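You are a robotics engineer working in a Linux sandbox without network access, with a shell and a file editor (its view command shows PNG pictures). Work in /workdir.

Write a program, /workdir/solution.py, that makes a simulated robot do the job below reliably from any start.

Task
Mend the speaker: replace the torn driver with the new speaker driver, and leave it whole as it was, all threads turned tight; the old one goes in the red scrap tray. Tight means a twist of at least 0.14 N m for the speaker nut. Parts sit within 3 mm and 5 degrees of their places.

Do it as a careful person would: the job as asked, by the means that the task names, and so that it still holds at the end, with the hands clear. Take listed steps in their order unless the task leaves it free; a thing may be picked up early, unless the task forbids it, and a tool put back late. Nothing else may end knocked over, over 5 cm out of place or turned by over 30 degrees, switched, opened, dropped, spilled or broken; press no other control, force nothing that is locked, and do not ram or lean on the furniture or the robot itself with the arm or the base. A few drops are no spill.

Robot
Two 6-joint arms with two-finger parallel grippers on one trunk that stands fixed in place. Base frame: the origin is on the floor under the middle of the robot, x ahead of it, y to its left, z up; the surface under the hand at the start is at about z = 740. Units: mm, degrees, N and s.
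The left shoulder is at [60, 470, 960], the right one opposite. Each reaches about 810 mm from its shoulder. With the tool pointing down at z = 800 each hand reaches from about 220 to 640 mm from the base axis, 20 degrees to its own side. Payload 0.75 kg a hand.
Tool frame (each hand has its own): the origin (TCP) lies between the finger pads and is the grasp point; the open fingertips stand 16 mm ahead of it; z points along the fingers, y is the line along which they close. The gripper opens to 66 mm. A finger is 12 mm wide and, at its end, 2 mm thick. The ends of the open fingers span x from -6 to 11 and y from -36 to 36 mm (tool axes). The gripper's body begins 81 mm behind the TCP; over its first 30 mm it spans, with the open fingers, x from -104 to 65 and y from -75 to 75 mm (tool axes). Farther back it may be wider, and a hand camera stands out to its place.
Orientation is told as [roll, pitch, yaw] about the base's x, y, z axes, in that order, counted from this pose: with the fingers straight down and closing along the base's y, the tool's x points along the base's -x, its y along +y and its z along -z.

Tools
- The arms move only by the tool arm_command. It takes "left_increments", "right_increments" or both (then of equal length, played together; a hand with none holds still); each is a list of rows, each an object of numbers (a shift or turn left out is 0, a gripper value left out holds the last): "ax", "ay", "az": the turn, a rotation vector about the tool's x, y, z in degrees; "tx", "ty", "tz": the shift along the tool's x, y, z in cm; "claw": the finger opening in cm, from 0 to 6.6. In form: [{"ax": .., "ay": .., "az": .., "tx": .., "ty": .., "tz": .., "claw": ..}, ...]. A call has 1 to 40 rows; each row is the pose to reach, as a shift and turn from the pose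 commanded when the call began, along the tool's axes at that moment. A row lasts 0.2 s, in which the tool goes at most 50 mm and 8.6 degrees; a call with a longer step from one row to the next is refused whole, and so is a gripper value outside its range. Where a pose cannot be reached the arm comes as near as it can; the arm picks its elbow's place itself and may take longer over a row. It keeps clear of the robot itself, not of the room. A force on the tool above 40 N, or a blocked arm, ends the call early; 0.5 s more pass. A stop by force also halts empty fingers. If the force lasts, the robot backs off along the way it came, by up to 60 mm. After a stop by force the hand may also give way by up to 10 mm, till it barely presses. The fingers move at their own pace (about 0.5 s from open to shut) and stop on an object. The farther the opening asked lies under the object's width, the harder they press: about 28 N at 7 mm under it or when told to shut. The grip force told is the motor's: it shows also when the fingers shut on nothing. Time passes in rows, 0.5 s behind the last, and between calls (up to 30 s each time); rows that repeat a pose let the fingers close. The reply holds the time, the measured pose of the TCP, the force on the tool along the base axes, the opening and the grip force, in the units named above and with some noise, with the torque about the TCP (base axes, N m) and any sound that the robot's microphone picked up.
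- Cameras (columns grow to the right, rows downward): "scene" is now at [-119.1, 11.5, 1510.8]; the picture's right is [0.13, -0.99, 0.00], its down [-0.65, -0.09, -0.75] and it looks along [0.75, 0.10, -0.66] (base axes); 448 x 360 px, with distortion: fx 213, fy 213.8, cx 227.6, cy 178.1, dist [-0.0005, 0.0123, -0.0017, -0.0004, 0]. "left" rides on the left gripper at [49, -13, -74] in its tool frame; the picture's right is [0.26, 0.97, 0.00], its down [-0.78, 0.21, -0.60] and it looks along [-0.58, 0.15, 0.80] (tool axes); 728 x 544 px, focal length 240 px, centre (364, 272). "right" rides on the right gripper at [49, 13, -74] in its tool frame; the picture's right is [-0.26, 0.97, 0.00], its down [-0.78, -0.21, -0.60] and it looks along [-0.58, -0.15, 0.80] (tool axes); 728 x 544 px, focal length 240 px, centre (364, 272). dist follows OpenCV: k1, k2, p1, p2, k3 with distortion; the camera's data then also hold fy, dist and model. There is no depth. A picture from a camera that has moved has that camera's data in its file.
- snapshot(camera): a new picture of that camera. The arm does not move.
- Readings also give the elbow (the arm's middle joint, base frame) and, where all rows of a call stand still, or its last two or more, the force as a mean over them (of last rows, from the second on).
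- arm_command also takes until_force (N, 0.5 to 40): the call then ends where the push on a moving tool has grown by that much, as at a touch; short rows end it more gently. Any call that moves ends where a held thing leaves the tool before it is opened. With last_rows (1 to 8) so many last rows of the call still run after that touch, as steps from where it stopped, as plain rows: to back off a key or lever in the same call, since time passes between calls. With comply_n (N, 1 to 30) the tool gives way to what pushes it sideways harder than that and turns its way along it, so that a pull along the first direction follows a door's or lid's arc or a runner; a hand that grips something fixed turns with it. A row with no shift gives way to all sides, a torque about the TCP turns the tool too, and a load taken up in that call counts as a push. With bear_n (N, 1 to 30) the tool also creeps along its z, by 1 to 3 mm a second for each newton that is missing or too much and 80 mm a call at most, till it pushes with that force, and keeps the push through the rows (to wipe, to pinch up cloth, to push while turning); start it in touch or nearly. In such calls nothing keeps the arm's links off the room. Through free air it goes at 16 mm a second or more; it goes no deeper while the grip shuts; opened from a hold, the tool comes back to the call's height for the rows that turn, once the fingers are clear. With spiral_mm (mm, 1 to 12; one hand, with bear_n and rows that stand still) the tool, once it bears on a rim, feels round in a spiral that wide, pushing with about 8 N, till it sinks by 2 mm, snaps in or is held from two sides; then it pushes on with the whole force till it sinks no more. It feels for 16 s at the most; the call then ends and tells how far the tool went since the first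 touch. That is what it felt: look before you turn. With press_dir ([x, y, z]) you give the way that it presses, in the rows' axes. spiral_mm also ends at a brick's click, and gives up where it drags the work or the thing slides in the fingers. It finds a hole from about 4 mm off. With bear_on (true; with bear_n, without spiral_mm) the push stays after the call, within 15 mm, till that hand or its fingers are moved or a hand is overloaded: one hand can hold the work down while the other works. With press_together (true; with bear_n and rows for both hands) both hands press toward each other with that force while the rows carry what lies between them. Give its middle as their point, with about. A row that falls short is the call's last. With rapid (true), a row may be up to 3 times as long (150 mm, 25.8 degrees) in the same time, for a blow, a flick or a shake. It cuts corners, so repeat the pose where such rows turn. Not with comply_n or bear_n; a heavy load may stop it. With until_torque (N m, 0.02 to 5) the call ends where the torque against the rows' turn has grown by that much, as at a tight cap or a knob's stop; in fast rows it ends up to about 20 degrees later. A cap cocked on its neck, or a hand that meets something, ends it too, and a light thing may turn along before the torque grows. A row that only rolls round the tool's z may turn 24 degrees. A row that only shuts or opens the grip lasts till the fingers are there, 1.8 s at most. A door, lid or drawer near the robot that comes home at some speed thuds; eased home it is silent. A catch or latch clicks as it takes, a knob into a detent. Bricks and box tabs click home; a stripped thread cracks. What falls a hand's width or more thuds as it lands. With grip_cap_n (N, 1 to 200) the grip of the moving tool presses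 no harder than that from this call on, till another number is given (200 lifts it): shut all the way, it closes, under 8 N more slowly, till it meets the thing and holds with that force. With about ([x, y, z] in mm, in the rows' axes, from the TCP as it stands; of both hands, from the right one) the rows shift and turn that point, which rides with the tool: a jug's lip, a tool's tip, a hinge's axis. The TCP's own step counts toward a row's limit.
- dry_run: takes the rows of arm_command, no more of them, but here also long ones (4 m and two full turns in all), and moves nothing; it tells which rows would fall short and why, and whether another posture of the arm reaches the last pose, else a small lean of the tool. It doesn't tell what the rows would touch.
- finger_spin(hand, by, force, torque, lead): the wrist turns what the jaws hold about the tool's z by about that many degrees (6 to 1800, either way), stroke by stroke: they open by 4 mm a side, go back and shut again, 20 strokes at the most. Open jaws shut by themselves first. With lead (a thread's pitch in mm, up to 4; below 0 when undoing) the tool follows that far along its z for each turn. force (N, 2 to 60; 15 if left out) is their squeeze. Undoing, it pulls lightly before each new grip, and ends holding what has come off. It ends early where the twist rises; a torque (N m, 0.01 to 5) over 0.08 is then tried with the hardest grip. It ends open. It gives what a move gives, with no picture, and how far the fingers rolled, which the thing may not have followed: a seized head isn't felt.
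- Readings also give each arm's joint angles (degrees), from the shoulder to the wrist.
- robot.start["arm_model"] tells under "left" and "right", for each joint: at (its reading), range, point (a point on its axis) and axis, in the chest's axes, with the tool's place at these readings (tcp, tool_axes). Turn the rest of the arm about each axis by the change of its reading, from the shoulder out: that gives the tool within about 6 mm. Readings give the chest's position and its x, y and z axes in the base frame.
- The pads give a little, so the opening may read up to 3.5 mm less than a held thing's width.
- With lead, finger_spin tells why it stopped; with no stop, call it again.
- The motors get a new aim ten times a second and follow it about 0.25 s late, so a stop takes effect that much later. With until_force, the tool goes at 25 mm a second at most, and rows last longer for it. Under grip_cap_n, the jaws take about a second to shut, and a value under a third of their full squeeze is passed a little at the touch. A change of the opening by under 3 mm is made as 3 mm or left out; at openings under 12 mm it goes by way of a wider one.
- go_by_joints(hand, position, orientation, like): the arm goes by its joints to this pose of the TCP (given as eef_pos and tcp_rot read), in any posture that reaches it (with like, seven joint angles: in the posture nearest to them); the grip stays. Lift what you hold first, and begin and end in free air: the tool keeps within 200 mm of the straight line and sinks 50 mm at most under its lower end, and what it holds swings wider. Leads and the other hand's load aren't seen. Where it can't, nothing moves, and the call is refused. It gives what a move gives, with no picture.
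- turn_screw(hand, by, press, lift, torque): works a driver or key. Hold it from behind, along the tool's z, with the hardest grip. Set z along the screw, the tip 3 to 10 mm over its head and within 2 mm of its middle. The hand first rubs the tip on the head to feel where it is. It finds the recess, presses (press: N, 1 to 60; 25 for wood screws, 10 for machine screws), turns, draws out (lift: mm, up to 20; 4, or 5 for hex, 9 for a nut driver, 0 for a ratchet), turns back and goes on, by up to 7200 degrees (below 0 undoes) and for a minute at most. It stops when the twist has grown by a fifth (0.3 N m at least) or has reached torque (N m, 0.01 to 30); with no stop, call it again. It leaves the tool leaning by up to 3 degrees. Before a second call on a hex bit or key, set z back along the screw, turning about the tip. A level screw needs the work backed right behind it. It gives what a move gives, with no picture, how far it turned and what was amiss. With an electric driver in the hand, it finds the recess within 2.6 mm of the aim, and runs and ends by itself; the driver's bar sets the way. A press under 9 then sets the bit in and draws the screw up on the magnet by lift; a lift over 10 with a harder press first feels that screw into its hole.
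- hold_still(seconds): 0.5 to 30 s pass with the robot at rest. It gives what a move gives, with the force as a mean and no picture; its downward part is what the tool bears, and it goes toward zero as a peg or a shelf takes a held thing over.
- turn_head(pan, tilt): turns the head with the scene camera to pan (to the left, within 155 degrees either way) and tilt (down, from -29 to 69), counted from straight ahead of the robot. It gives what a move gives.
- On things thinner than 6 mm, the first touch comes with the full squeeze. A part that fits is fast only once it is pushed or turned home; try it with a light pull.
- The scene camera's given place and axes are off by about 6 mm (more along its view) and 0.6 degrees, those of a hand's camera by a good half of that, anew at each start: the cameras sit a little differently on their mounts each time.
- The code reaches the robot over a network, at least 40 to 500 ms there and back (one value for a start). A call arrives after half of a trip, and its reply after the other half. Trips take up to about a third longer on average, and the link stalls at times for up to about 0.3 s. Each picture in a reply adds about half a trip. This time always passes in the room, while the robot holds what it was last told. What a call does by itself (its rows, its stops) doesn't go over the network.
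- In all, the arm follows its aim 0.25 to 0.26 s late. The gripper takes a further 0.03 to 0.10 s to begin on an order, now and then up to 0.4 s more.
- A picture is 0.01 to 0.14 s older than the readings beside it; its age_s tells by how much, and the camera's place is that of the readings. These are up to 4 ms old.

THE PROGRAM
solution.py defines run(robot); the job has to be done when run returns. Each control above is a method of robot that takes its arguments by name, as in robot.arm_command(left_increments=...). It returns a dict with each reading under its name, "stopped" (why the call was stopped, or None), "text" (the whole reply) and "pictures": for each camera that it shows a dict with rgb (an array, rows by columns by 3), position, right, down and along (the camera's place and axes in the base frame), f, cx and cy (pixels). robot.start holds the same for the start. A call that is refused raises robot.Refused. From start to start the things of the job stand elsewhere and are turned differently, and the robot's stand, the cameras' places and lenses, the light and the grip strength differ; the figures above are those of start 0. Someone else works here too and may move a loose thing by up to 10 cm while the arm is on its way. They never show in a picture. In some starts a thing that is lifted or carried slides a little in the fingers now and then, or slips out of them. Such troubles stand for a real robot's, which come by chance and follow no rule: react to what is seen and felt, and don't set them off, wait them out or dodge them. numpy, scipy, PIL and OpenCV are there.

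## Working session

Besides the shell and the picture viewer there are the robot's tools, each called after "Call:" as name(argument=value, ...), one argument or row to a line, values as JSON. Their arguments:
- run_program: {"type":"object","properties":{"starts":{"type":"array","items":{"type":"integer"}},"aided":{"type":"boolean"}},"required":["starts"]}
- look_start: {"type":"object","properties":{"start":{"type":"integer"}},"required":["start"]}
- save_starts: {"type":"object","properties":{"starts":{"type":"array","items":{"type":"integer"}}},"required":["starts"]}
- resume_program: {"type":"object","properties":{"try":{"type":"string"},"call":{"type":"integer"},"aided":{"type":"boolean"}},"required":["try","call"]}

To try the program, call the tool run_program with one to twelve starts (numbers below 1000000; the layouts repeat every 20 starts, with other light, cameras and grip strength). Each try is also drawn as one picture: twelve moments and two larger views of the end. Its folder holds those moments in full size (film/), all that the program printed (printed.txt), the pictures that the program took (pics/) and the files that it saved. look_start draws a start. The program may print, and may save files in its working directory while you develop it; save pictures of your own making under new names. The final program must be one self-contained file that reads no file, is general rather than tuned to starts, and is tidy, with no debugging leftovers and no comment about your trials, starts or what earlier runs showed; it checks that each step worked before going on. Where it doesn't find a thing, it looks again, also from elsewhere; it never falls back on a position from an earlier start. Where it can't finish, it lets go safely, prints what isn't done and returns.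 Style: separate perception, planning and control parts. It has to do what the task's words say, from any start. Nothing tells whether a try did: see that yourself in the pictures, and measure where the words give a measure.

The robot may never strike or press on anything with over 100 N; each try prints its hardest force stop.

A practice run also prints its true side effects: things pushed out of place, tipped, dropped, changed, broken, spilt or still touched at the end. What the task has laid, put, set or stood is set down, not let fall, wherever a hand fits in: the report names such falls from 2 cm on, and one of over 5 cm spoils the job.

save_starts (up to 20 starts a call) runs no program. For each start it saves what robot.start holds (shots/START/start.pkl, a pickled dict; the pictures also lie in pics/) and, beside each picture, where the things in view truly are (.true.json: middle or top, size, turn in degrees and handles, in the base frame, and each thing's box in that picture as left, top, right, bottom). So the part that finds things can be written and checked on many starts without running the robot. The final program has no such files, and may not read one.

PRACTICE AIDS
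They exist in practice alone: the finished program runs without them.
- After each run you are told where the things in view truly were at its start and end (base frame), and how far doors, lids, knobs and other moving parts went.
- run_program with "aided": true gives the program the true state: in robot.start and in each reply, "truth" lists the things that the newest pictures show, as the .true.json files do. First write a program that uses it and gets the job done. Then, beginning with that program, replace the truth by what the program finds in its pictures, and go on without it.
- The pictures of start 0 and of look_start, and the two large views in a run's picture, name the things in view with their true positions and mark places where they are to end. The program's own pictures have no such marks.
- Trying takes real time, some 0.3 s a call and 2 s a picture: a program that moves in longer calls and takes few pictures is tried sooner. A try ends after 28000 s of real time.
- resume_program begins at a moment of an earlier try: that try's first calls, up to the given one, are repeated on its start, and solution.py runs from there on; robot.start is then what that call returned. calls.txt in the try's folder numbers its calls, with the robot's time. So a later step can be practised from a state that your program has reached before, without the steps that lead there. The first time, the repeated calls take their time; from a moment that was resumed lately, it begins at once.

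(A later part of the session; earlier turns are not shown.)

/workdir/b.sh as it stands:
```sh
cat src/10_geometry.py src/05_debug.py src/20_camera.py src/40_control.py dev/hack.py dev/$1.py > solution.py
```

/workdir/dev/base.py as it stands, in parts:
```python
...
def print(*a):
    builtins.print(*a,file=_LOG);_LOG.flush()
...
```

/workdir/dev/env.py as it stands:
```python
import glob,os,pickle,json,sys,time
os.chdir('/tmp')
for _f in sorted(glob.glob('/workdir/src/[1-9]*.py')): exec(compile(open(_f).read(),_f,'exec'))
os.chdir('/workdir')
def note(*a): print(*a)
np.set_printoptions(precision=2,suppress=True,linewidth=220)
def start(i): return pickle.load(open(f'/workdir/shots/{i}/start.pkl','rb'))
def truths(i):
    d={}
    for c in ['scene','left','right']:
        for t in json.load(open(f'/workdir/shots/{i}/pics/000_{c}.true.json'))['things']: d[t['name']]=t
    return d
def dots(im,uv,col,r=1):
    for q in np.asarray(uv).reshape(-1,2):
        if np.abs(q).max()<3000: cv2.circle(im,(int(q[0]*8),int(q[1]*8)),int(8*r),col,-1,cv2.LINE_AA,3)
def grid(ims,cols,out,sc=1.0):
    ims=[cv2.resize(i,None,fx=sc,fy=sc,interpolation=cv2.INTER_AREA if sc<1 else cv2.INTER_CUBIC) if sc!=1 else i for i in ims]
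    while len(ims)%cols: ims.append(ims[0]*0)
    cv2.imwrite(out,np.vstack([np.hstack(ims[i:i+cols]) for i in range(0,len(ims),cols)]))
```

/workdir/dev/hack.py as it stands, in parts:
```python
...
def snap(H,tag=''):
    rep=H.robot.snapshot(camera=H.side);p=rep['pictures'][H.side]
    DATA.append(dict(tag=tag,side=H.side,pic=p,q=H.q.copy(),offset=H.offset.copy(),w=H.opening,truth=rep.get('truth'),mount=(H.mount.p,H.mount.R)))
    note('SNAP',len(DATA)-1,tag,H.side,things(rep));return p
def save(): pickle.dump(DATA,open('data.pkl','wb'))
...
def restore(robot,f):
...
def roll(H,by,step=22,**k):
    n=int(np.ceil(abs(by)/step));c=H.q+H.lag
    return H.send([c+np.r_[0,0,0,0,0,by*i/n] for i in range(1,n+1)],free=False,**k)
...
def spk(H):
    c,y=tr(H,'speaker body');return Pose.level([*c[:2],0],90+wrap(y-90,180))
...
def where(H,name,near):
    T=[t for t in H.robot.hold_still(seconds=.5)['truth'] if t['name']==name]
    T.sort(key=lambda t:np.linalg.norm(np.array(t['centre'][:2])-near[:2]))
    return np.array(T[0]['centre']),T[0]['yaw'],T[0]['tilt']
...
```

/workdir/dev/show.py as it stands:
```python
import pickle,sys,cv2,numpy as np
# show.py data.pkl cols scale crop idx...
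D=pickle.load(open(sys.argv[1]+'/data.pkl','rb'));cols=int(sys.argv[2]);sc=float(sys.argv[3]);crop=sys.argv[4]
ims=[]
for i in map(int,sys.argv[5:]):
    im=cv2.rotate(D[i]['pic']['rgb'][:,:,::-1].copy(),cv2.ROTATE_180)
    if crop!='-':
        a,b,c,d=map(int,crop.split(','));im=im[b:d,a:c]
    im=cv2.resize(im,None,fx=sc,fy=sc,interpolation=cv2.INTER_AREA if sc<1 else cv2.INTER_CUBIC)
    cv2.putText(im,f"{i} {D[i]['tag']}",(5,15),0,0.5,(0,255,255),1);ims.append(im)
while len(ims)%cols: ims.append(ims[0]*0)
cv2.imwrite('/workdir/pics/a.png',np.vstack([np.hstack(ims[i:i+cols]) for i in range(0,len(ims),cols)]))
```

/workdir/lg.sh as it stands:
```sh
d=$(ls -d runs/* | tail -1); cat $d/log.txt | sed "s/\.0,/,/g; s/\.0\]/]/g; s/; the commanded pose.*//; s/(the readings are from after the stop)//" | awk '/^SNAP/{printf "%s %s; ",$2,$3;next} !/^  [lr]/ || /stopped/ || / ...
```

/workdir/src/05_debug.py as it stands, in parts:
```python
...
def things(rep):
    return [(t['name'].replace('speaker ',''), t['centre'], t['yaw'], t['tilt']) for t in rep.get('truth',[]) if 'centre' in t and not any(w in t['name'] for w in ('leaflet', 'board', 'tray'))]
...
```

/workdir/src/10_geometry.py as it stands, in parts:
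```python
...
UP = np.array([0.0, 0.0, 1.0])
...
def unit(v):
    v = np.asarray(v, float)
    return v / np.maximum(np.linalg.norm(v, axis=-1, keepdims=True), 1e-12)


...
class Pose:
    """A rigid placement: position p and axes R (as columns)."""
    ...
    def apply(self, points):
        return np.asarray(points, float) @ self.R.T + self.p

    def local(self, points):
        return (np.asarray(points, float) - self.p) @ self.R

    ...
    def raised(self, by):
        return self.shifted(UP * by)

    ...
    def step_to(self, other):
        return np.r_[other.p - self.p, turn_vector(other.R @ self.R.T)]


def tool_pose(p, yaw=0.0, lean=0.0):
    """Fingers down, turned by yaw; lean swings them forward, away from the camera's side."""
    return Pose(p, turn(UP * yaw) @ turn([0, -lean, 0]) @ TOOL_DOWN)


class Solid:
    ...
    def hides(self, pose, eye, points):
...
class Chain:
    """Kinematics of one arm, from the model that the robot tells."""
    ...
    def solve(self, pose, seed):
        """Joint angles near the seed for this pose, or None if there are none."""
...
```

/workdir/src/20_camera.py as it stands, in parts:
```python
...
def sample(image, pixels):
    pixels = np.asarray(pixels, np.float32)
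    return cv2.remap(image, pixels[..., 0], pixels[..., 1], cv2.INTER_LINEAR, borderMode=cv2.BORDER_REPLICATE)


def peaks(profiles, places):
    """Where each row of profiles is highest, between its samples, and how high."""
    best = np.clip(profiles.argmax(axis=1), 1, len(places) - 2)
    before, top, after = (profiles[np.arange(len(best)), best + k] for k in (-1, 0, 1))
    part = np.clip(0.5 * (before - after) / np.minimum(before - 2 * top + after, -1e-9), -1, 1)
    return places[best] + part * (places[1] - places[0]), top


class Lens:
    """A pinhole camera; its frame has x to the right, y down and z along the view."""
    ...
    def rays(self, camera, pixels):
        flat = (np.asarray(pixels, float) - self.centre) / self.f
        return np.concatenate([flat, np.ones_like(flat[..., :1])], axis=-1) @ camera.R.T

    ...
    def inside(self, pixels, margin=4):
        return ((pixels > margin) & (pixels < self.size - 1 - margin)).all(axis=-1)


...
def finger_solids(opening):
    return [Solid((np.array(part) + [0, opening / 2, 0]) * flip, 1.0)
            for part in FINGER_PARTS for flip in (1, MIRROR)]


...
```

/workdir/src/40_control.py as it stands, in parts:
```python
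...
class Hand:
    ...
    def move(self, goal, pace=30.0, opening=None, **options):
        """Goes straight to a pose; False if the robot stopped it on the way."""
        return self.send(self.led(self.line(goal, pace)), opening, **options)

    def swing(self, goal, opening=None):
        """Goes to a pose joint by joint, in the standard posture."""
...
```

View /workdir/pics/a.png

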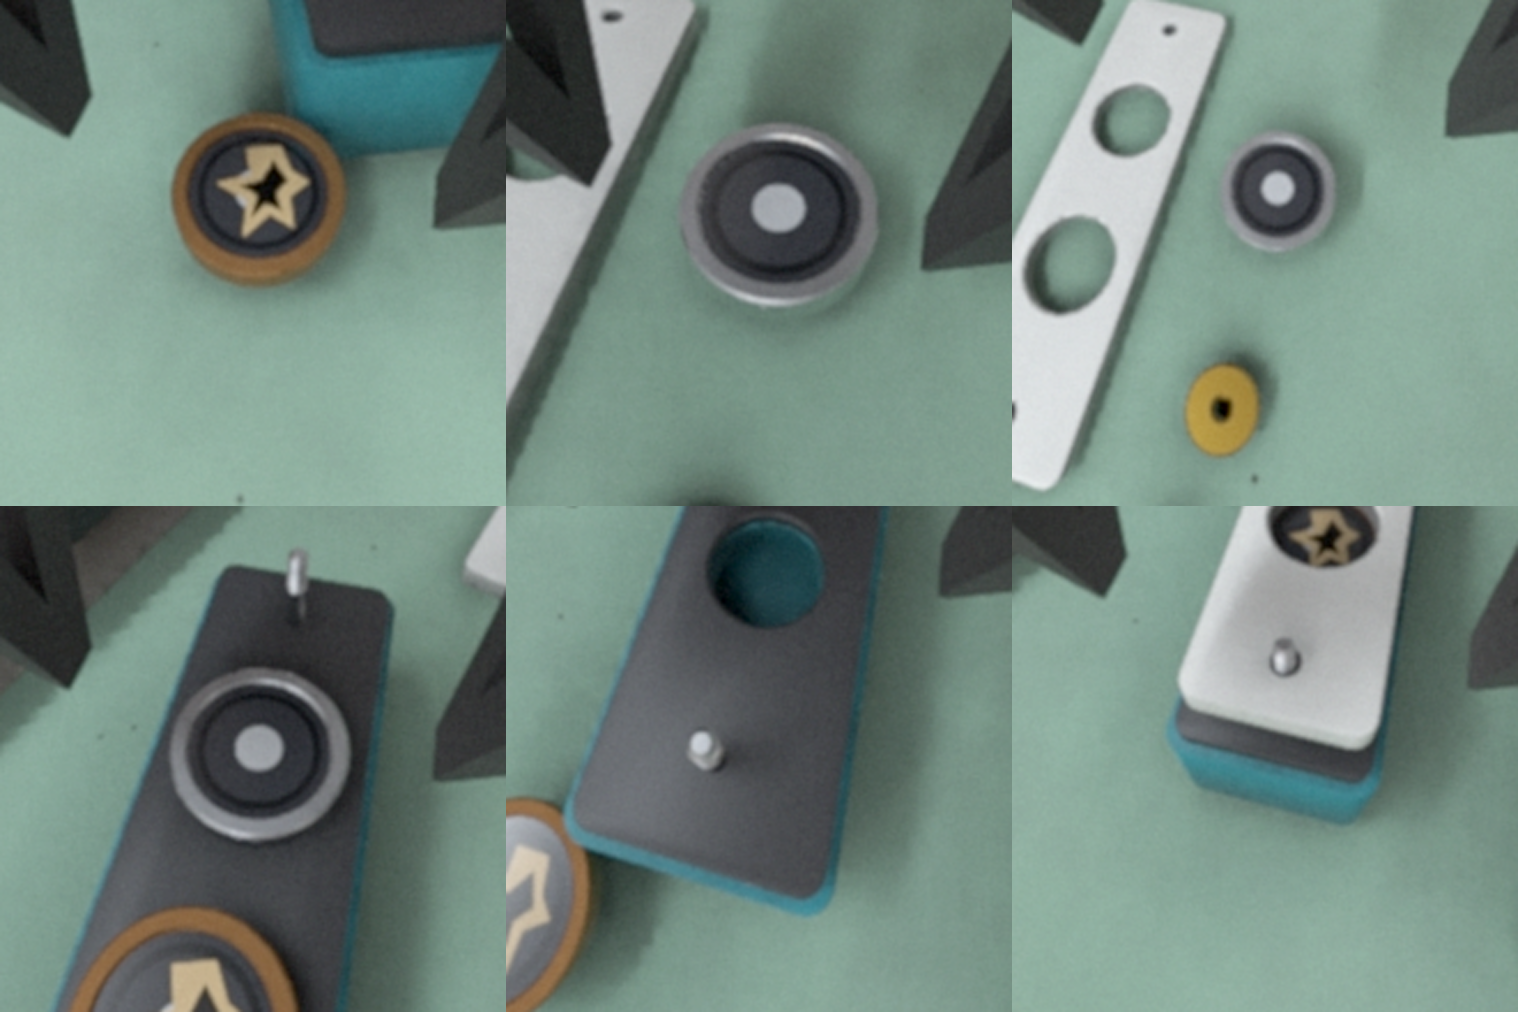

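```bash
cd /workdir; cat > src/22_parts.py <<'E'


# =============================================================================
# Perception: what the parts look like
# =============================================================================

BOARD = 750.0            # height of the work board
SEAM = 46.0              # heights over the speaker's foot: where the grille meets the body,
DECK = 51.0              # the deck with the wells,
PLATE_SEAT = 61.0        # the underside of the clamp plate,
NUT_SEAT = 70.0          # its top,
STUD_TOP = 79.0          # and the tips of the studs
GRILLE_HEIGHT, PLATE_HEIGHT, DRIVER_HEIGHT, NUT_HEIGHT = 42.0, 9.0, 26.0, 12.0
DRIVER_SEAT = PLATE_SEAT - DRIVER_HEIGHT
WELL_X, STUD_X = 27.0, 70.0

SOLID, TEAL, BRIGHT, BRASS, BROWN, RED = range(6)


class Outline:
    """Points on a part's edges, in its own frame (origin under its middle, x along it).

    Each edge parts a high from a low region of one colour layer; high and low lead from the
    edge into them, at most by depth. An edge counts only where its wall faces the camera.
    """

    FIELDS = ("points", "tangents", "high", "low", "wall", "depth", "layer")

    def __init__(self, *fields):
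        for name, values in zip(self.FIELDS, fields):
            setattr(self, name, values)

    def __add__(self, other):
        return Outline(*(np.concatenate([getattr(self, n), getattr(other, n)]) for n in self.FIELDS))

    def __getitem__(self, chosen):
        return Outline(*(getattr(self, n)[chosen] for n in self.FIELDS))

    def __len__(self):
        return len(self.points)

    def at(self, x, z):
        moved = self[:]
        moved.points = self.points + [x, 0, z]
        return moved

    def faces(self, eye):
        """Which edges show from these eye positions, given in the part's frame."""
        towards = unit(np.asarray(eye)[..., None, :] - self.points)
        return ((towards * self.wall).sum(axis=-1) > 0.06) | ~self.wall.any(axis=1)


def edge(kind, layer, z, radius, half_x=None, half_y=None, depth=8.0):
    """A level edge round a circle or a rounded rectangle.

    Kinds: "face" bounds a top, "hole" an opening in it, "far" a top where it stands out against
    the background, "foot" and "brim" the lower and upper end of a wall's colour.
    """
    straight = np.array([(half_x or radius) - radius, (half_y or radius) - radius])
    per_corner = int(np.clip(radius / 2, 3, 9))
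    points, normals = [], []
    for quarter, corner in enumerate(([1, 1], [-1, 1], [-1, -1], [1, -1])):
        for angle in np.radians(90 * (quarter + (np.arange(per_corner) + 0.5) / per_corner)):
            normals.append([np.cos(angle), np.sin(angle)])
            points.append(straight * corner + radius * np.array(normals[-1]))
    for axis, spacing in ((0, 3.0), (1, 7.0)):
        length = straight[1 - axis]
        for sign in (1, -1):
            for along in np.linspace(-length, length, int(2 * length / spacing)):
                normals.append(np.roll([sign, 0], axis))
                points.append(np.roll([sign * (straight[axis] + radius), along], axis))
    count = len(points)
    out, up = np.c_[normals, np.zeros(count)], np.tile(UP, (count, 1))
    high, low, wall = {"face": (-out, out, 0 * out), "hole": (out, -out, 0 * out), "far": (-out, out, -out),
                       "foot": (up, out, out), "brim": (-up, up, out)}[kind]
    return Outline(np.c_[points, np.full(count, z)], np.cross(UP, out), high, low, wall,
                   np.full(count, depth), np.full(count, layer))


CASE = (6.0, 90.0, 28.0)
GRILLE = edge("far", SOLID, GRILLE_HEIGHT, *CASE, depth=20) + edge("foot", SOLID, 0, *CASE, depth=20)
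PLATE_TOP = (edge("face", BRIGHT, PLATE_HEIGHT, 5.0, 83.0, 23.0)
             + edge("hole", BRIGHT, PLATE_HEIGHT, 16.0, depth=5).at(WELL_X, 0)
             + edge("hole", BRIGHT, PLATE_HEIGHT, 16.0, depth=5).at(-WELL_X, 0))
PLATE = PLATE_TOP + edge("far", SOLID, PLATE_HEIGHT, 5.0, 83.0, 23.0) + edge("foot", SOLID, 0, 5.0, 83.0, 23.0)
NUT = edge("far", BRASS, NUT_HEIGHT, 11.0, depth=6) + edge("foot", BRASS, 0, 11.0, depth=6)
CONE = edge("hole", BRIGHT, DRIVER_HEIGHT, 16.0, depth=2) + edge("face", BRIGHT, DRIVER_HEIGHT, 5.5, depth=4)
DRIVER = CONE + edge("far", SOLID, DRIVER_HEIGHT, 20.0, depth=10) + edge("foot", SOLID, 16.0, 20.0, depth=10)
TORN = (edge("hole", BROWN, DRIVER_HEIGHT, 16.0, depth=2) + edge("far", BROWN, DRIVER_HEIGHT, 20.0, depth=2)
        + edge("foot", BROWN, 16.0, 20.0, depth=2))
TRAY = edge("far", RED, 20.0, 8.0, 45.0, 50.0, depth=20) + edge("foot", RED, 0, 8.0, 45.0, 50.0, depth=15)

FOOT = edge("foot", TEAL, 0, *CASE, depth=20)
CLOSED = FOOT + edge("brim", TEAL, SEAM, *CASE, depth=20) + edge("far", SOLID, SEAM + GRILLE_HEIGHT, *CASE, depth=20)
LEDGE = edge("far", SOLID, SEAM, *CASE, depth=20)
PLATED = FOOT + PLATE_TOP.at(0, PLATE_SEAT)
BARE = FOOT + LEDGE + edge("hole", TEAL, SEAM, 4.0, 87.5, 25.5, depth=2)
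WELL = edge("face", TEAL, DECK, 13.0, depth=6)
E
cat > src/24_fit.py <<'E'


# =============================================================================
# Perception: finding a part in a picture
# =============================================================================

BOARD_COLOUR = np.array([120.0, 155.0, 134.0])


def ramp(values, low, high):
    return np.clip((values - low) / (high - low), 0, 1)


def board_colour(rgb):
    """The green board's colour in this picture, or None if too little of it shows."""
    pixels = rgb[::4, ::4].reshape(-1, 3) + 1.0
    u, v = np.log(pixels[:, 1] / pixels[:, 0]), np.log(pixels[:, 2] / pixels[:, 1])
    green = pixels[(u - v > 0.2) & (u > 0.08) & (u < 0.7) & (v < 0.08) & (pixels[:, 1] > 45)]
    if len(green) < 120:
        return None
    return np.median(green / green[:, 1:2], axis=0) * np.percentile(green[:, 1], 65)


def colour_layers(rgb, board):
    """How much each pixel looks like each of the parts' materials."""
    level = np.log(rgb * (BOARD_COLOUR / board).astype(np.float32) + 4)
    u, v = level[..., 1] - level[..., 0], level[..., 2] - level[..., 1]
    lit = ramp(level.max(axis=2), 2.9, 3.4)
    return np.dstack([
        ramp(np.hypot(u - 0.25, v + 0.14), 0.08, 0.24),
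        ramp(u, 0.3, 0.6) * ramp(v, -0.17, -0.05) * lit,
        1.6 * level.mean(axis=2),
        ramp(-v, 0.3, 0.8) * ramp(u, -0.7, -0.5) * lit,
        ramp(-u, 0.1, 0.4) * ramp(-v, 0.1, 0.35) * lit,
        ramp(-u, 0.4, 0.8) * ramp(v, -0.45, -0.25) * lit]).astype(np.float32)


class View:
    """One picture, with the camera's pose and the solids (with their poses) that may hide things."""

    def __init__(self, picture, camera, board, screens=()):
        self.lens, self.camera, self.screens = Lens(picture), camera, list(screens)
        rgb = picture["rgb"]
        if "dist" in picture:
            given = np.array([[picture["f"], 0, picture["cx"]], [0, picture["fy"], picture["cy"]], [0, 0, 1]])
            wanted = np.array([[picture["f"], 0, picture["cx"]], [0, picture["f"], picture["cy"]], [0, 0, 1]])
            rgb = cv2.undistort(rgb, given, np.array(picture["dist"], float), None, wanted)
        self.rgb = cv2.GaussianBlur(rgb.astype(np.float32), (0, 0), 0.8)
        self.layers = colour_layers(self.rgb, board)

    def project(self, points):
        return self.lens.project(self.camera, points)

    def shows(self, points, screens=()):
        """Which of these points lie in the picture with nothing before them."""
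        seen = self.lens.inside(self.project(points)) & (self.camera.local(points)[:, 2] > 15)
        for solid, pose in self.screens + list(screens):
            seen &= ~solid.hides(pose, self.camera.p, points)
        return seen

    def layer_at(self, points, layer):
        """A colour layer's values at these points; NaN outside the picture."""
        pixels = self.project(points)
        index = np.clip(np.rint(pixels).astype(int), 0, self.lens.size - 1)
        return np.where(self.lens.inside(pixels, 0), self.layers[index[..., 1], index[..., 0], layer], np.nan)

    def clear(self, points):
        """A quick test for many points: does the sight to the table there pass the fingers?"""
        if not hasattr(self, "open_sight"):
            grid = np.dstack(np.meshgrid(*(np.arange(4, n + 8, 8) for n in self.lens.size)))
            far = self.camera.p + 100 * self.lens.rays(self.camera, grid.reshape(-1, 2))
            hidden = [solid.hides(pose, self.camera.p, far) for solid, pose in self.screens]
            self.open_sight = ~np.any(hidden + [np.zeros(len(far), bool)], axis=0).reshape(grid.shape[:2])
        index = np.clip(self.project(points).astype(int), 0, self.lens.size - 1) // 8
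        return self.open_sight[index[..., 1], index[..., 0]]


class Match:
    """An outline laid on a picture: its pose, how many edge points showed and which share of them fit.

    What the edges alone say about a step s from that pose: they cost s.weight.s - 2 pull.s.
    """

    def __init__(self, pose, count=0, share=0.0, weight=None, pull=None):
        self.pose, self.count, self.share, self.weight, self.pull = pose, count, share, weight, pull

    def good(self, share=0.55):
        return self.count >= 12 and self.share >= share


def rough_scores(view, outline, pose, steps, reach):
    """How well the outline suits the colours when the pose is moved by each of the steps."""
    axes = Rotation.from_rotvec(steps[:, 3:], degrees=True).as_matrix() @ pose.R
    origins = pose.p + steps[:, :3]
    high, low = (np.einsum("kij,nj->kni", axes, points, optimize=True) + origins[:, None] for points in (
        outline.points + outline.high * np.minimum(outline.depth, reach)[:, None],
        outline.points + outline.low * reach))
    contrast = np.clip(view.layer_at(high, outline.layer) - view.layer_at(low, outline.layer), -1, 1)
    seen = outline.faces(np.einsum("kji,kj->ki", axes, view.camera.p - origins))
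    seen &= np.isfinite(contrast) & view.clear(low)
    return np.where(seen, contrast, 0).sum(axis=1) / (seen.sum(axis=1) + 0.12 * len(outline))


def rough_poses(view, outline, pose, spread, keep=3):
    """The likeliest few poses within a covariance, by drawing many and breeding the best."""
    rng = np.random.default_rng(0)
    outline = outline[::max(1, len(outline) // 90)]
    values, vectors = np.linalg.eigh(spread)
    root = vectors * np.sqrt(np.maximum(values, 0))
    size = np.abs(outline.points).max()
    effect = np.linalg.norm(root * np.repeat([1, np.radians(size)], 3)[:, None], axis=0) + 1e-9
    pixel = np.linalg.norm(pose.p - view.camera.p) / view.lens.f
    reach = float(np.clip(effect.max(), 2.0, max(min(outline.depth.max(), 12.0), 2 * pixel)))
    draws = rng.normal(size=(int(np.clip(300 * effect.max() / reach, 300, 6000)), 6)) * 1.4
    draws[0] = 0
    while True:
        scores = rough_scores(view, outline, pose, draws @ root.T, reach) - 0.004 * (draws ** 2).sum(axis=1)
        best = []
        for draw in draws[np.argsort(-scores)[:200]]:
            if all(np.abs((draw - other) * effect).max() > reach for other in best):
                best.append(draw)
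        if reach <= max(2.0, 1.5 * pixel):
            return [pose.moved(root @ draw) for draw in best[:keep]]
        parents = np.repeat(best[:12], 70, axis=0)
        draws = np.vstack([best[:12], parents + rng.normal(size=parents.shape) * np.minimum(0.6 * reach / effect, 0.7)])
        reach *= 0.65


def edge_shifts(view, outline, pose, reach, screens):
    """Looks across each visible edge point: the points, their normals in the picture,
    how far off the edge lies along these and whether there is one."""
    outline = outline[outline.faces(pose.local(view.camera.p))]
    outline = outline[view.shows(pose.apply(outline.points), screens)]
    if len(outline) == 0:
        return np.zeros((0, 3)), np.zeros((0, 2)), np.zeros(0), np.zeros(0, bool)
    pixels, along, inward, outward = (view.project(pose.apply(outline.points + 0.1 * way))
                                      for way in (0, outline.tangents, outline.high, outline.low))
    along = unit(along - pixels)
    normals = along[:, ::-1] * [-1, 1]
    normals *= np.sign(((outward - inward) * normals).sum(axis=1))[:, None]

    def across(image, places):
        spots = pixels[:, None] + places[..., None] * normals[:, None]
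        return sum(sample(image, spots + k * along[:, None]) for k in (-1, 0, 1)) / 3

    places = np.arange(-reach - 2, reach + 2.01, 0.5)
    layers = np.concatenate([across(view.layers[..., k:k + 3].copy(), places) for k in (0, 3)], axis=2)
    profiles = layers[np.arange(len(outline)), :, outline.layer]
    falls = np.minimum(profiles[:, :-6] - profiles[:, 6:], 1.2) * (1 - 0.3 * (places[3:-3] / reach) ** 2)
    shifts, strength = peaks(falls, places[3:-3])
    near = np.arange(-2.5, 2.6, 0.5)
    colours = across(view.rgb, shifts[:, None] + near)
    extra, _ = peaks(np.linalg.norm(colours[:, 4:] - colours[:, :-4], axis=2), near[2:-2])
    return pose.apply(outline.points), normals, shifts + extra, strength > 0.16


def refine(view, outline, pose, prior, spread, screens):
    """Draws a pose onto the edges in the picture."""
    stiffness = np.linalg.inv(spread + 1e-4 * np.eye(6))
    for reach in (7, 5, 3, 2.5, 2.5):
        points, normals, shifts, found = edge_shifts(view, outline, pose, reach, screens(pose))
        if found.sum() < 6:
            return Match(pose)
        pixels = view.project(points)
        ways = list(np.eye(3)) + [np.radians(np.cross(axis, points - pose.p)) for axis in np.eye(3)]
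        slopes = np.array([((view.project(points + 0.01 * way) - pixels) * normals).sum(axis=1) for way in ways]).T * 100
        trust = found * min(1.0, 40 / found.sum()) / 0.4 ** 2
        step = np.zeros(6)
        for scale in np.array([3.0, 1.5, 1.0, 1.0]) * reach / 5:
            weights = trust / (1 + ((slopes @ step - shifts) / scale) ** 2)
            weight, pull = slopes.T @ (slopes * weights[:, None]), slopes.T @ (weights * shifts)
            step = np.linalg.solve(weight + stiffness, pull - stiffness @ prior.step_to(pose))
        pose = pose.moved(step)
    fitting = found & (np.abs(slopes @ step - shifts) < 1.0)
    return Match(pose, len(points), float(fitting.mean()), weight, pull - weight @ step)


def find(view, outline, pose, spread, screens=lambda pose: ()):
    """The best match of an outline near a pose. The spread is a covariance of steps, or six
    standard deviations; screens gives the solids that ride with the part and hide some of it."""
    spread = np.diag(np.square(spread)) if np.ndim(spread) == 1 else spread
    matches = [refine(view, outline, start, pose, spread, screens)
               for start in [pose] + rough_poses(view, outline, pose, spread)]
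    return max(matches, key=lambda match: match.share * match.count / (match.count + 10))
E
cat >> dev/env.py <<'E'
def mkview(d,offset=None,chain=None):
    tool=chain.pose(d['q']+(d['offset'] if offset is None else offset));m=Pose(*d['mount'])
    b=board_colour(d['pic']['rgb'])
    v=View(d['pic'],tool@m,b,[(s,tool) for s in finger_solids(d['w'])]);v.tool=tool;return v
def draw(v,outline,m,im=None,screens=(),sc=1):
    if im is None:
        im=np.clip(v.rgb[:,:,::-1],0,255).astype(np.uint8).copy()
        if sc!=1: im=cv2.resize(im,None,fx=sc,fy=sc,interpolation=cv2.INTER_CUBIC)
    P,n,s,f=edge_shifts(v,outline,m.pose,2.5,screens)
    if len(P):
        uv=(v.project(P)+.5)*sc-.5;ok=f&(np.abs(s)<1);dots(im,uv[ok],(0,255,0),1);dots(im,uv[f&~ok],(0,200,255),1);dots(im,uv[~f],(0,0,255),1)
    return im
E
cat > /tmp/a.py <<'E'
exec(open('/workdir/dev/env.py').read())
D=pickle.load(open('runs/016_start12/data.pkl','rb'));D0=pickle.load(open('runs/012_start12/data.pkl','rb'));st=start(12);C={s:Chain(st,s) for s in('left','right')}
ims=[]
for d,o,name in [(D0[0],CLOSED,'speaker body'),(D0[4],CLOSED,'speaker body'),(D0[13],GRILLE,'speaker grille'),(D[13],PLATED,'speaker body'),(D[14],PLATED,'speaker body'),(D[24],BARE,'speaker body'),(D[37],BARE,'speaker body'),(D[22],PLATE,'driver clamp'),(D[5],NUT,'speaker nut'),(D[33],TORN,'torn driver'),(D[22],DRIVER,'speaker driver'),(D[12],GRILLE,'speaker grille')]:
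    v=mkview(d,chain=C[d['side']]);T=[t for t in d['truth'] if t['name']==name];T.sort(key=lambda t:t['centre'][2]);t=T[0]
    p=Pose.level([*t['centre'][:2],750],t['yaw']);t0=time.time()
    m=find(v,o,p.moved(np.array([5,-4,0,0,0,3.])),[8,8,3,1,1,3]);print(name,m.count,round(m.share,2),p.step_to(m.pose),round(time.time()-t0,2))
    ims.append(cv2.rotate(draw(v,o,m),cv2.ROTATE_180)[130:,130:650])
grid(ims,3,'pics/a.png')
E
python3 /tmp/a.py
```

```text
speaker body 98 0.99 [-1.09 -1.82 -1.8  -0.07 -0.18  1.58] 0.44
speaker body 56 1.0 [-7.62 -9.44  0.48 -2.44  0.92 -0.37] 0.43
speaker grille 88 0.95 [-0.7   1.56 -0.36  0.02  0.31 -0.  ] 0.51
speaker body 160 0.81 [-1.72  2.63 -0.95  0.63  0.82  1.08] 0.42
speaker body 144 0.8 [ 0.01  1.04  0.91 -0.23  0.06  1.05] 0.42
speaker body 174 0.56 [-1.37  1.93 -0.05  1.36  0.48  1.28] 0.48
speaker body 174 0.55 [-1.28  1.13  1.25 -0.04  0.18  1.12] 0.5
driver clamp 202 0.96 [ 0.23  0.71  1.9  -0.08  0.3   0.66] 0.44
speaker nut 18 0.94 [ 0.55  2.57 -3.11  0.19 -0.06  3.  ] 0.27
torn driver 64 0.8 [-1.37  4.02 -2.79  1.96  0.04  3.02] 0.31
speaker driver 71 0.77 [ 1.18  2.05 -1.71 -0.91 -0.29  3.  ] 0.39
speaker grille 7 1.0 [ 8.06 -5.93  0.12  0.02  0.06  4.7 ] 0.53
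```

View /workdir/pics/a.png

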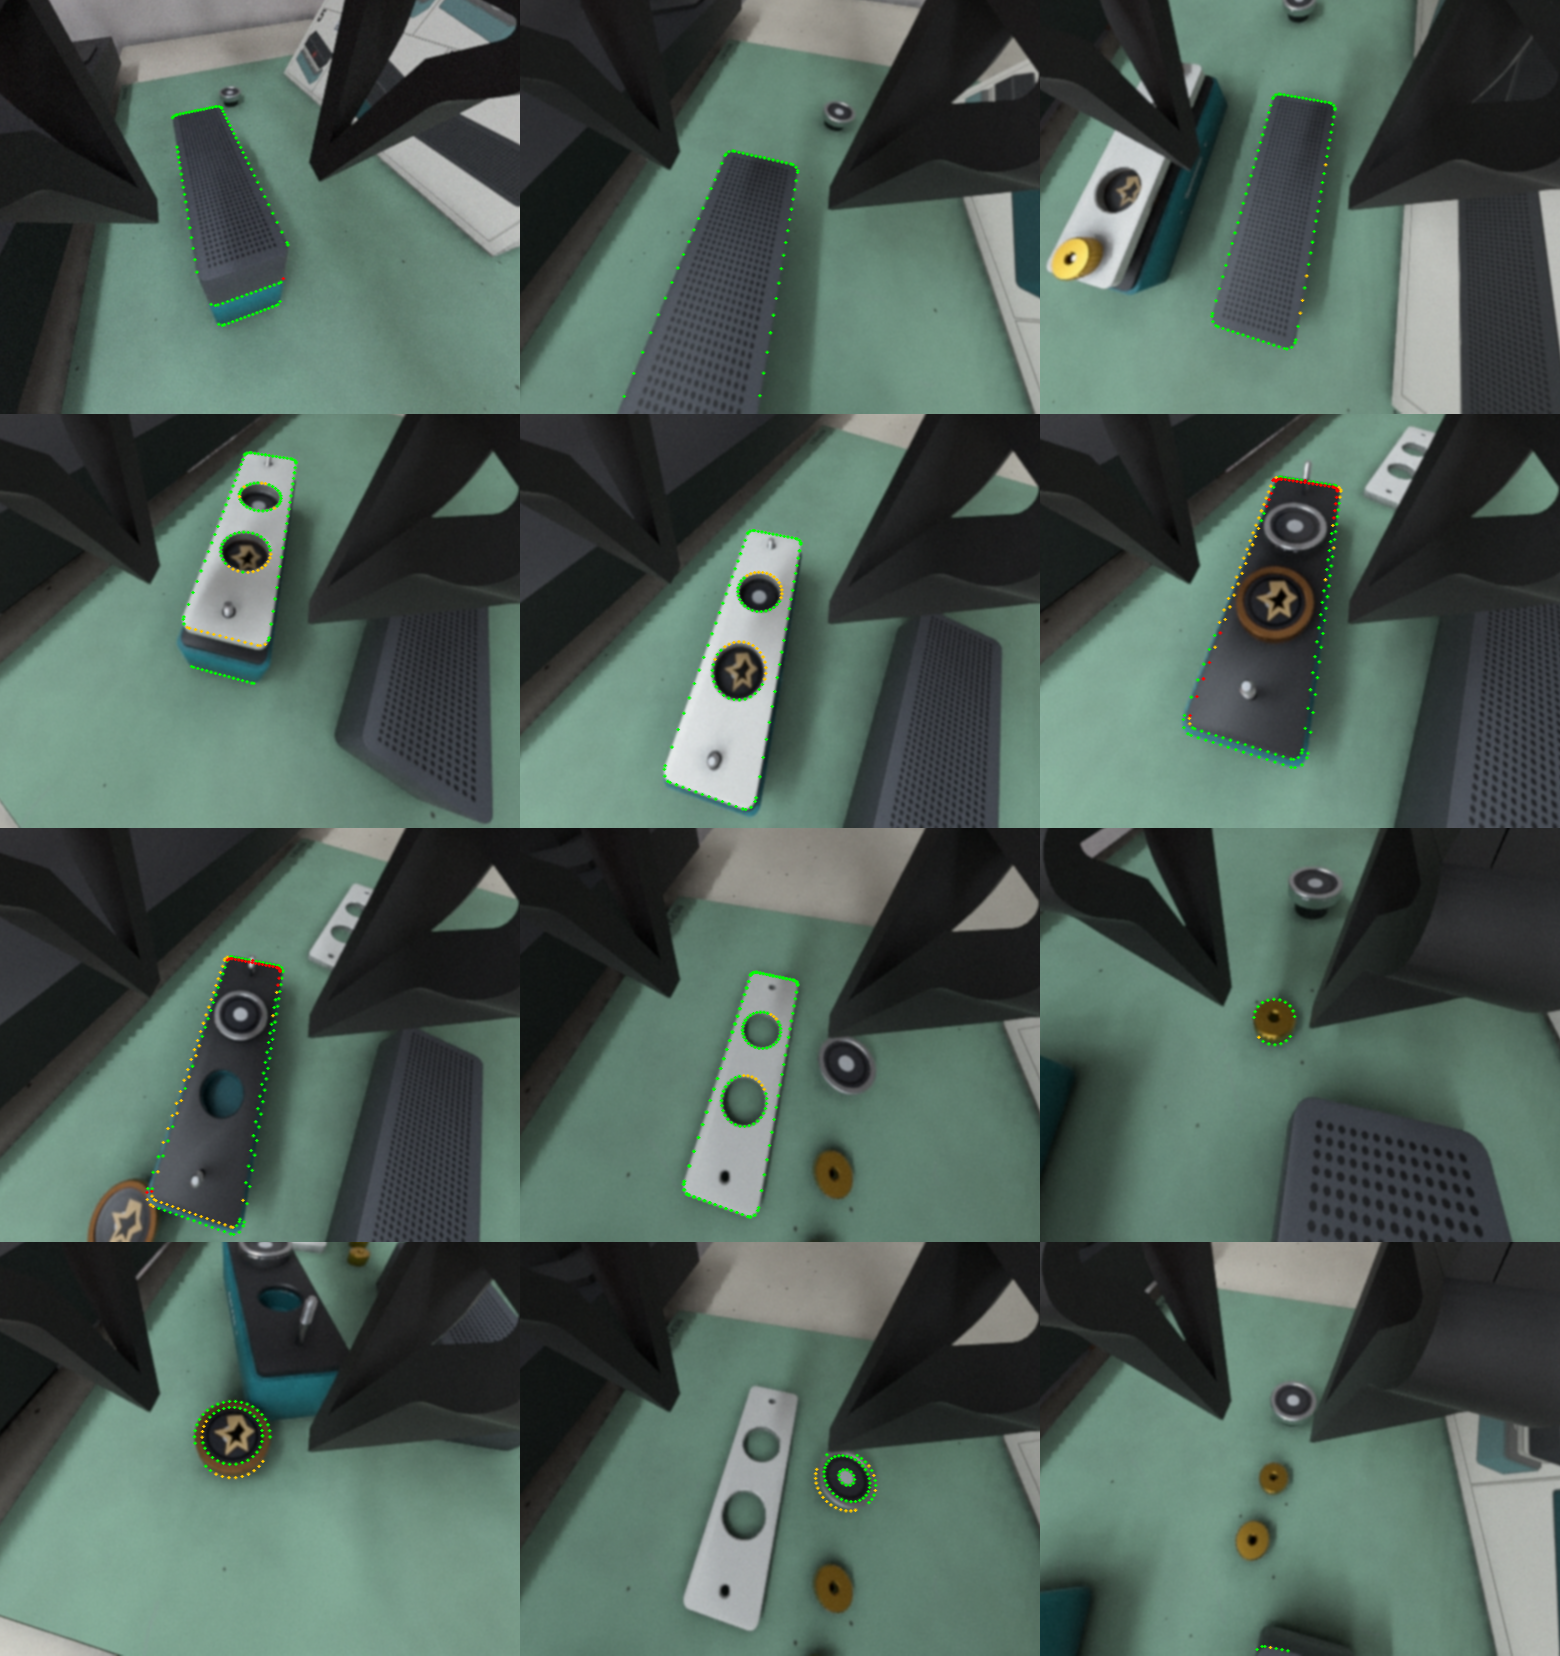

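```bash
cd /workdir; cat > dev/e3.py <<'E'
def run(robot):
    try: job(robot)
    finally: save()
def job(robot):
    L,R,sp,rep=restore(robot,'/workdir/dev/state12.pkl')
    L.move(L.pose.raised(60))
    # left camera looks towards -y at the new driver, low
    for p,yaw,lean in (([393,365,800],-90,55),([393,360,785],-90,60),([393,342,800],-90,20),([392,290,780],-90,45)):
        L.swing(tool_pose(np.add(p,[0,0,130]),yaw,lean));L.move(tool_pose(p,yaw,lean));snap(L,'side');L.move(L.pose.raised(130))
    L.swing(tool_pose([330,420,1000]))
    sp=spk(L)
    for x,z,lean in ((-60,850,55),(-50,835,60),(-27,850,40),(-60,850,25),(-10,850,0)):
        g=tool_pose(sp.apply([x,0,z]),sp.yaw,lean)
        R.swing(g.raised(70));R.move(g);snap(R,'stud');R.move(g.raised(70))
E
sh b.sh e3
```

```text
(no output)
```

Call:
resume_program(
  try="016_start12",
  call=342,
  aided=true,
)

```text
start 12: the program crashed; ended at 478 s after 38 calls; force stops 0; side effects: none; picture: runs/018_start12/film.png
truly, at the start (base frame, mm): speaker body middle [326.0, 106.0, 789.0], turned -88.0 degrees; speaker driver middle [393.0, 342.0, 763.0], turned -19.0 degrees; speaker grille middle [326.0, 106.0, 817.0], turned -88.0 degrees; red scrap tray top [322.0, -188.0, 744.0], turned -74.0 degrees; scrap tray middle [322.0, -188.0, 750.0], turned -74.0 degrees; work board middle [461.0, 208.0, 745.0], turned -88.0 degrees; speaker leaflet middle [635.0, 213.0, 883.0], turned -88.0 degrees
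truly, at the end (base frame, mm): speaker body middle [303.0, 95.0, 789.0], turned -70.0 degrees; speaker driver middle [293.0, 121.0, 798.0], turned -70.0 degrees; speaker driver middle [393.0, 342.0, 763.0], turned -19.0 degrees; driver clamp middle [328.0, 331.0, 754.0], turned -90.0 degrees; speaker nut middle [392.0, 279.0, 756.0], turned 103.0 degrees; speaker nut middle [388.0, 236.0, 756.0], turned -32.0 degrees; speaker grille middle [437.0, 109.0, 771.0], turned -87.0 degrees; torn driver middle [302.0, -19.0, 763.0], turned -89.0 degrees; red scrap tray top [322.0, -188.0, 744.0], turned -74.0 degrees; scrap tray middle [322.0, -188.0, 750.0], turned -74.0 degrees; work board middle [461.0, 208.0, 745.0], turned -88.0 degrees; speaker leaflet middle [635.0, 213.0, 883.0], turned -88.0 degrees
Traceback (most recent call last):
  File "solution.py", line 564, in run
    try: job(robot)
         ~~~^^^^^^^
  File "solution.py", line 576, in job
    R.swing(g.raised(70));R.move(g);snap(R,'stud');R.move(g.raised(70))
    ~~~~~~~^^^^^^^^^^^^^^
  File "solution.py", line 408, in swing
    raise Trouble(f"the {self.side} hand cannot reach {goal.p.round()}")
<run_path>.Trouble: the right hand cannot reach [306.  86. 920.]
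```

```bash
cd /workdir; sh lg.sh; python3 dev/show.py $(ls -d runs/* | tail -1) 3 1.7 215,200,515,500 0 1 2 3 4 5 6 7 8
```

```text
0 side; 1 side; 2 side; 3 side; 4 stud; 5 stud; 6 stud; 7 stud; 
  File "solution.py", line 564, in run
    try: job(robot)
         ~~~^^^^^^^
  File "solution.py", line 576, in job
    R.swing(g.raised(70));R.move(g);snap(R,'stud');R.move(g.raised(70))
    ~~~~~~~^^^^^^^^^^^^^^
  File "solution.py", line 408, in swing
    raise Trouble(f"the {self.side} hand cannot reach {goal.p.round()}")
<run_path>.Trouble: the right hand cannot reach [306.  86. 920.]
380 477.9 s arm_commandTraceback (most recent call last):
  File "/workdir/dev/show.py", line 6, in <module>
    im=cv2.rotate(D[i]['pic']['rgb'][:,:,::-1].copy(),cv2.ROTATE_180)
                  ~^^^
IndexError: list index out of range
```

View /workdir/pics/a.png

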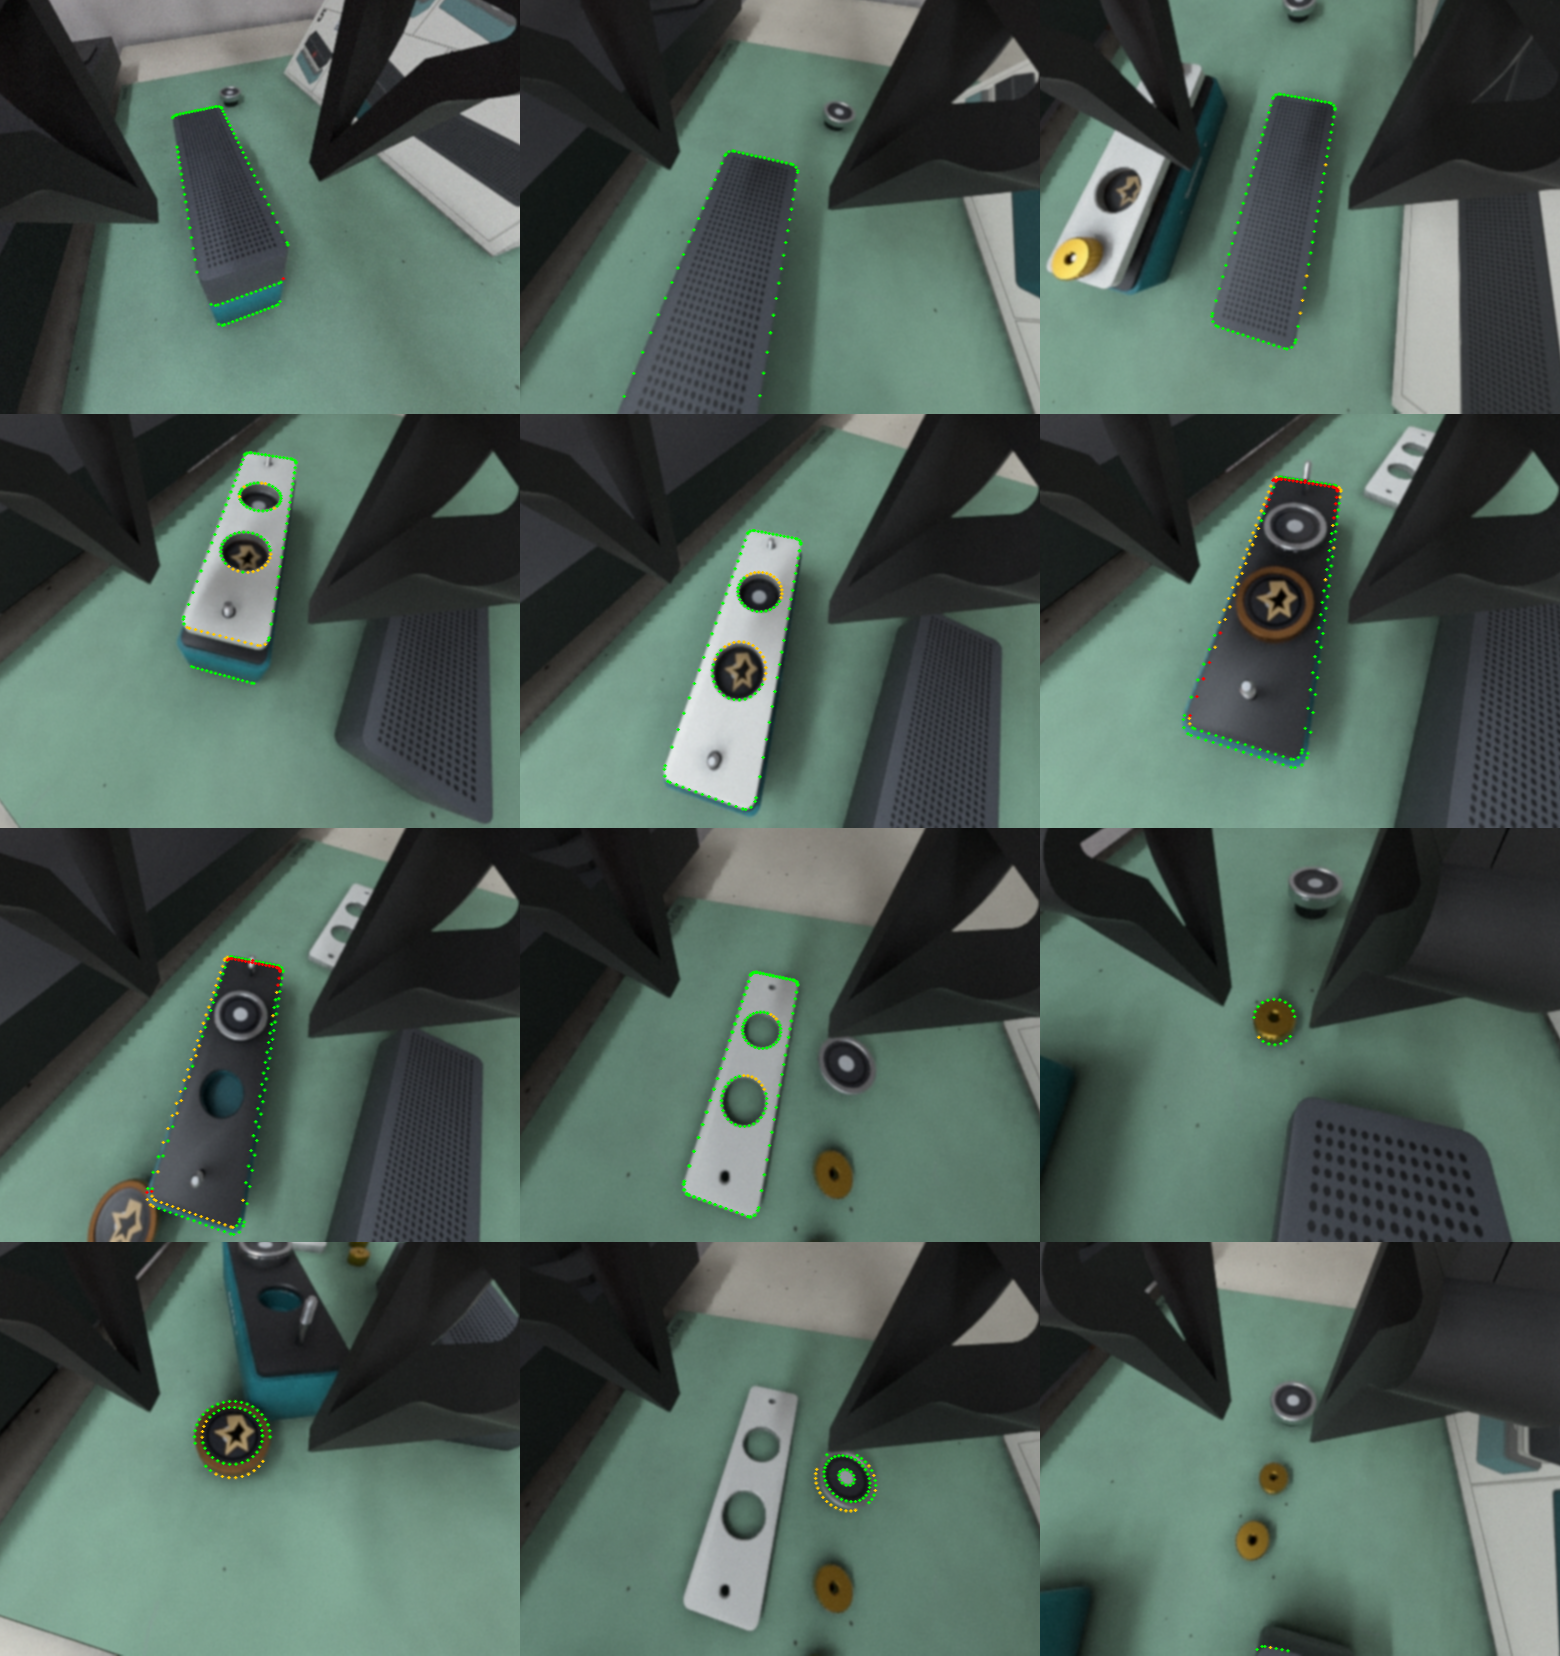

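```bash
cd /workdir; python3 dev/show.py runs/018_start12 3 1.8 215,160,515,460 0 1 3 4 5 7
```

```text
(no output)
```

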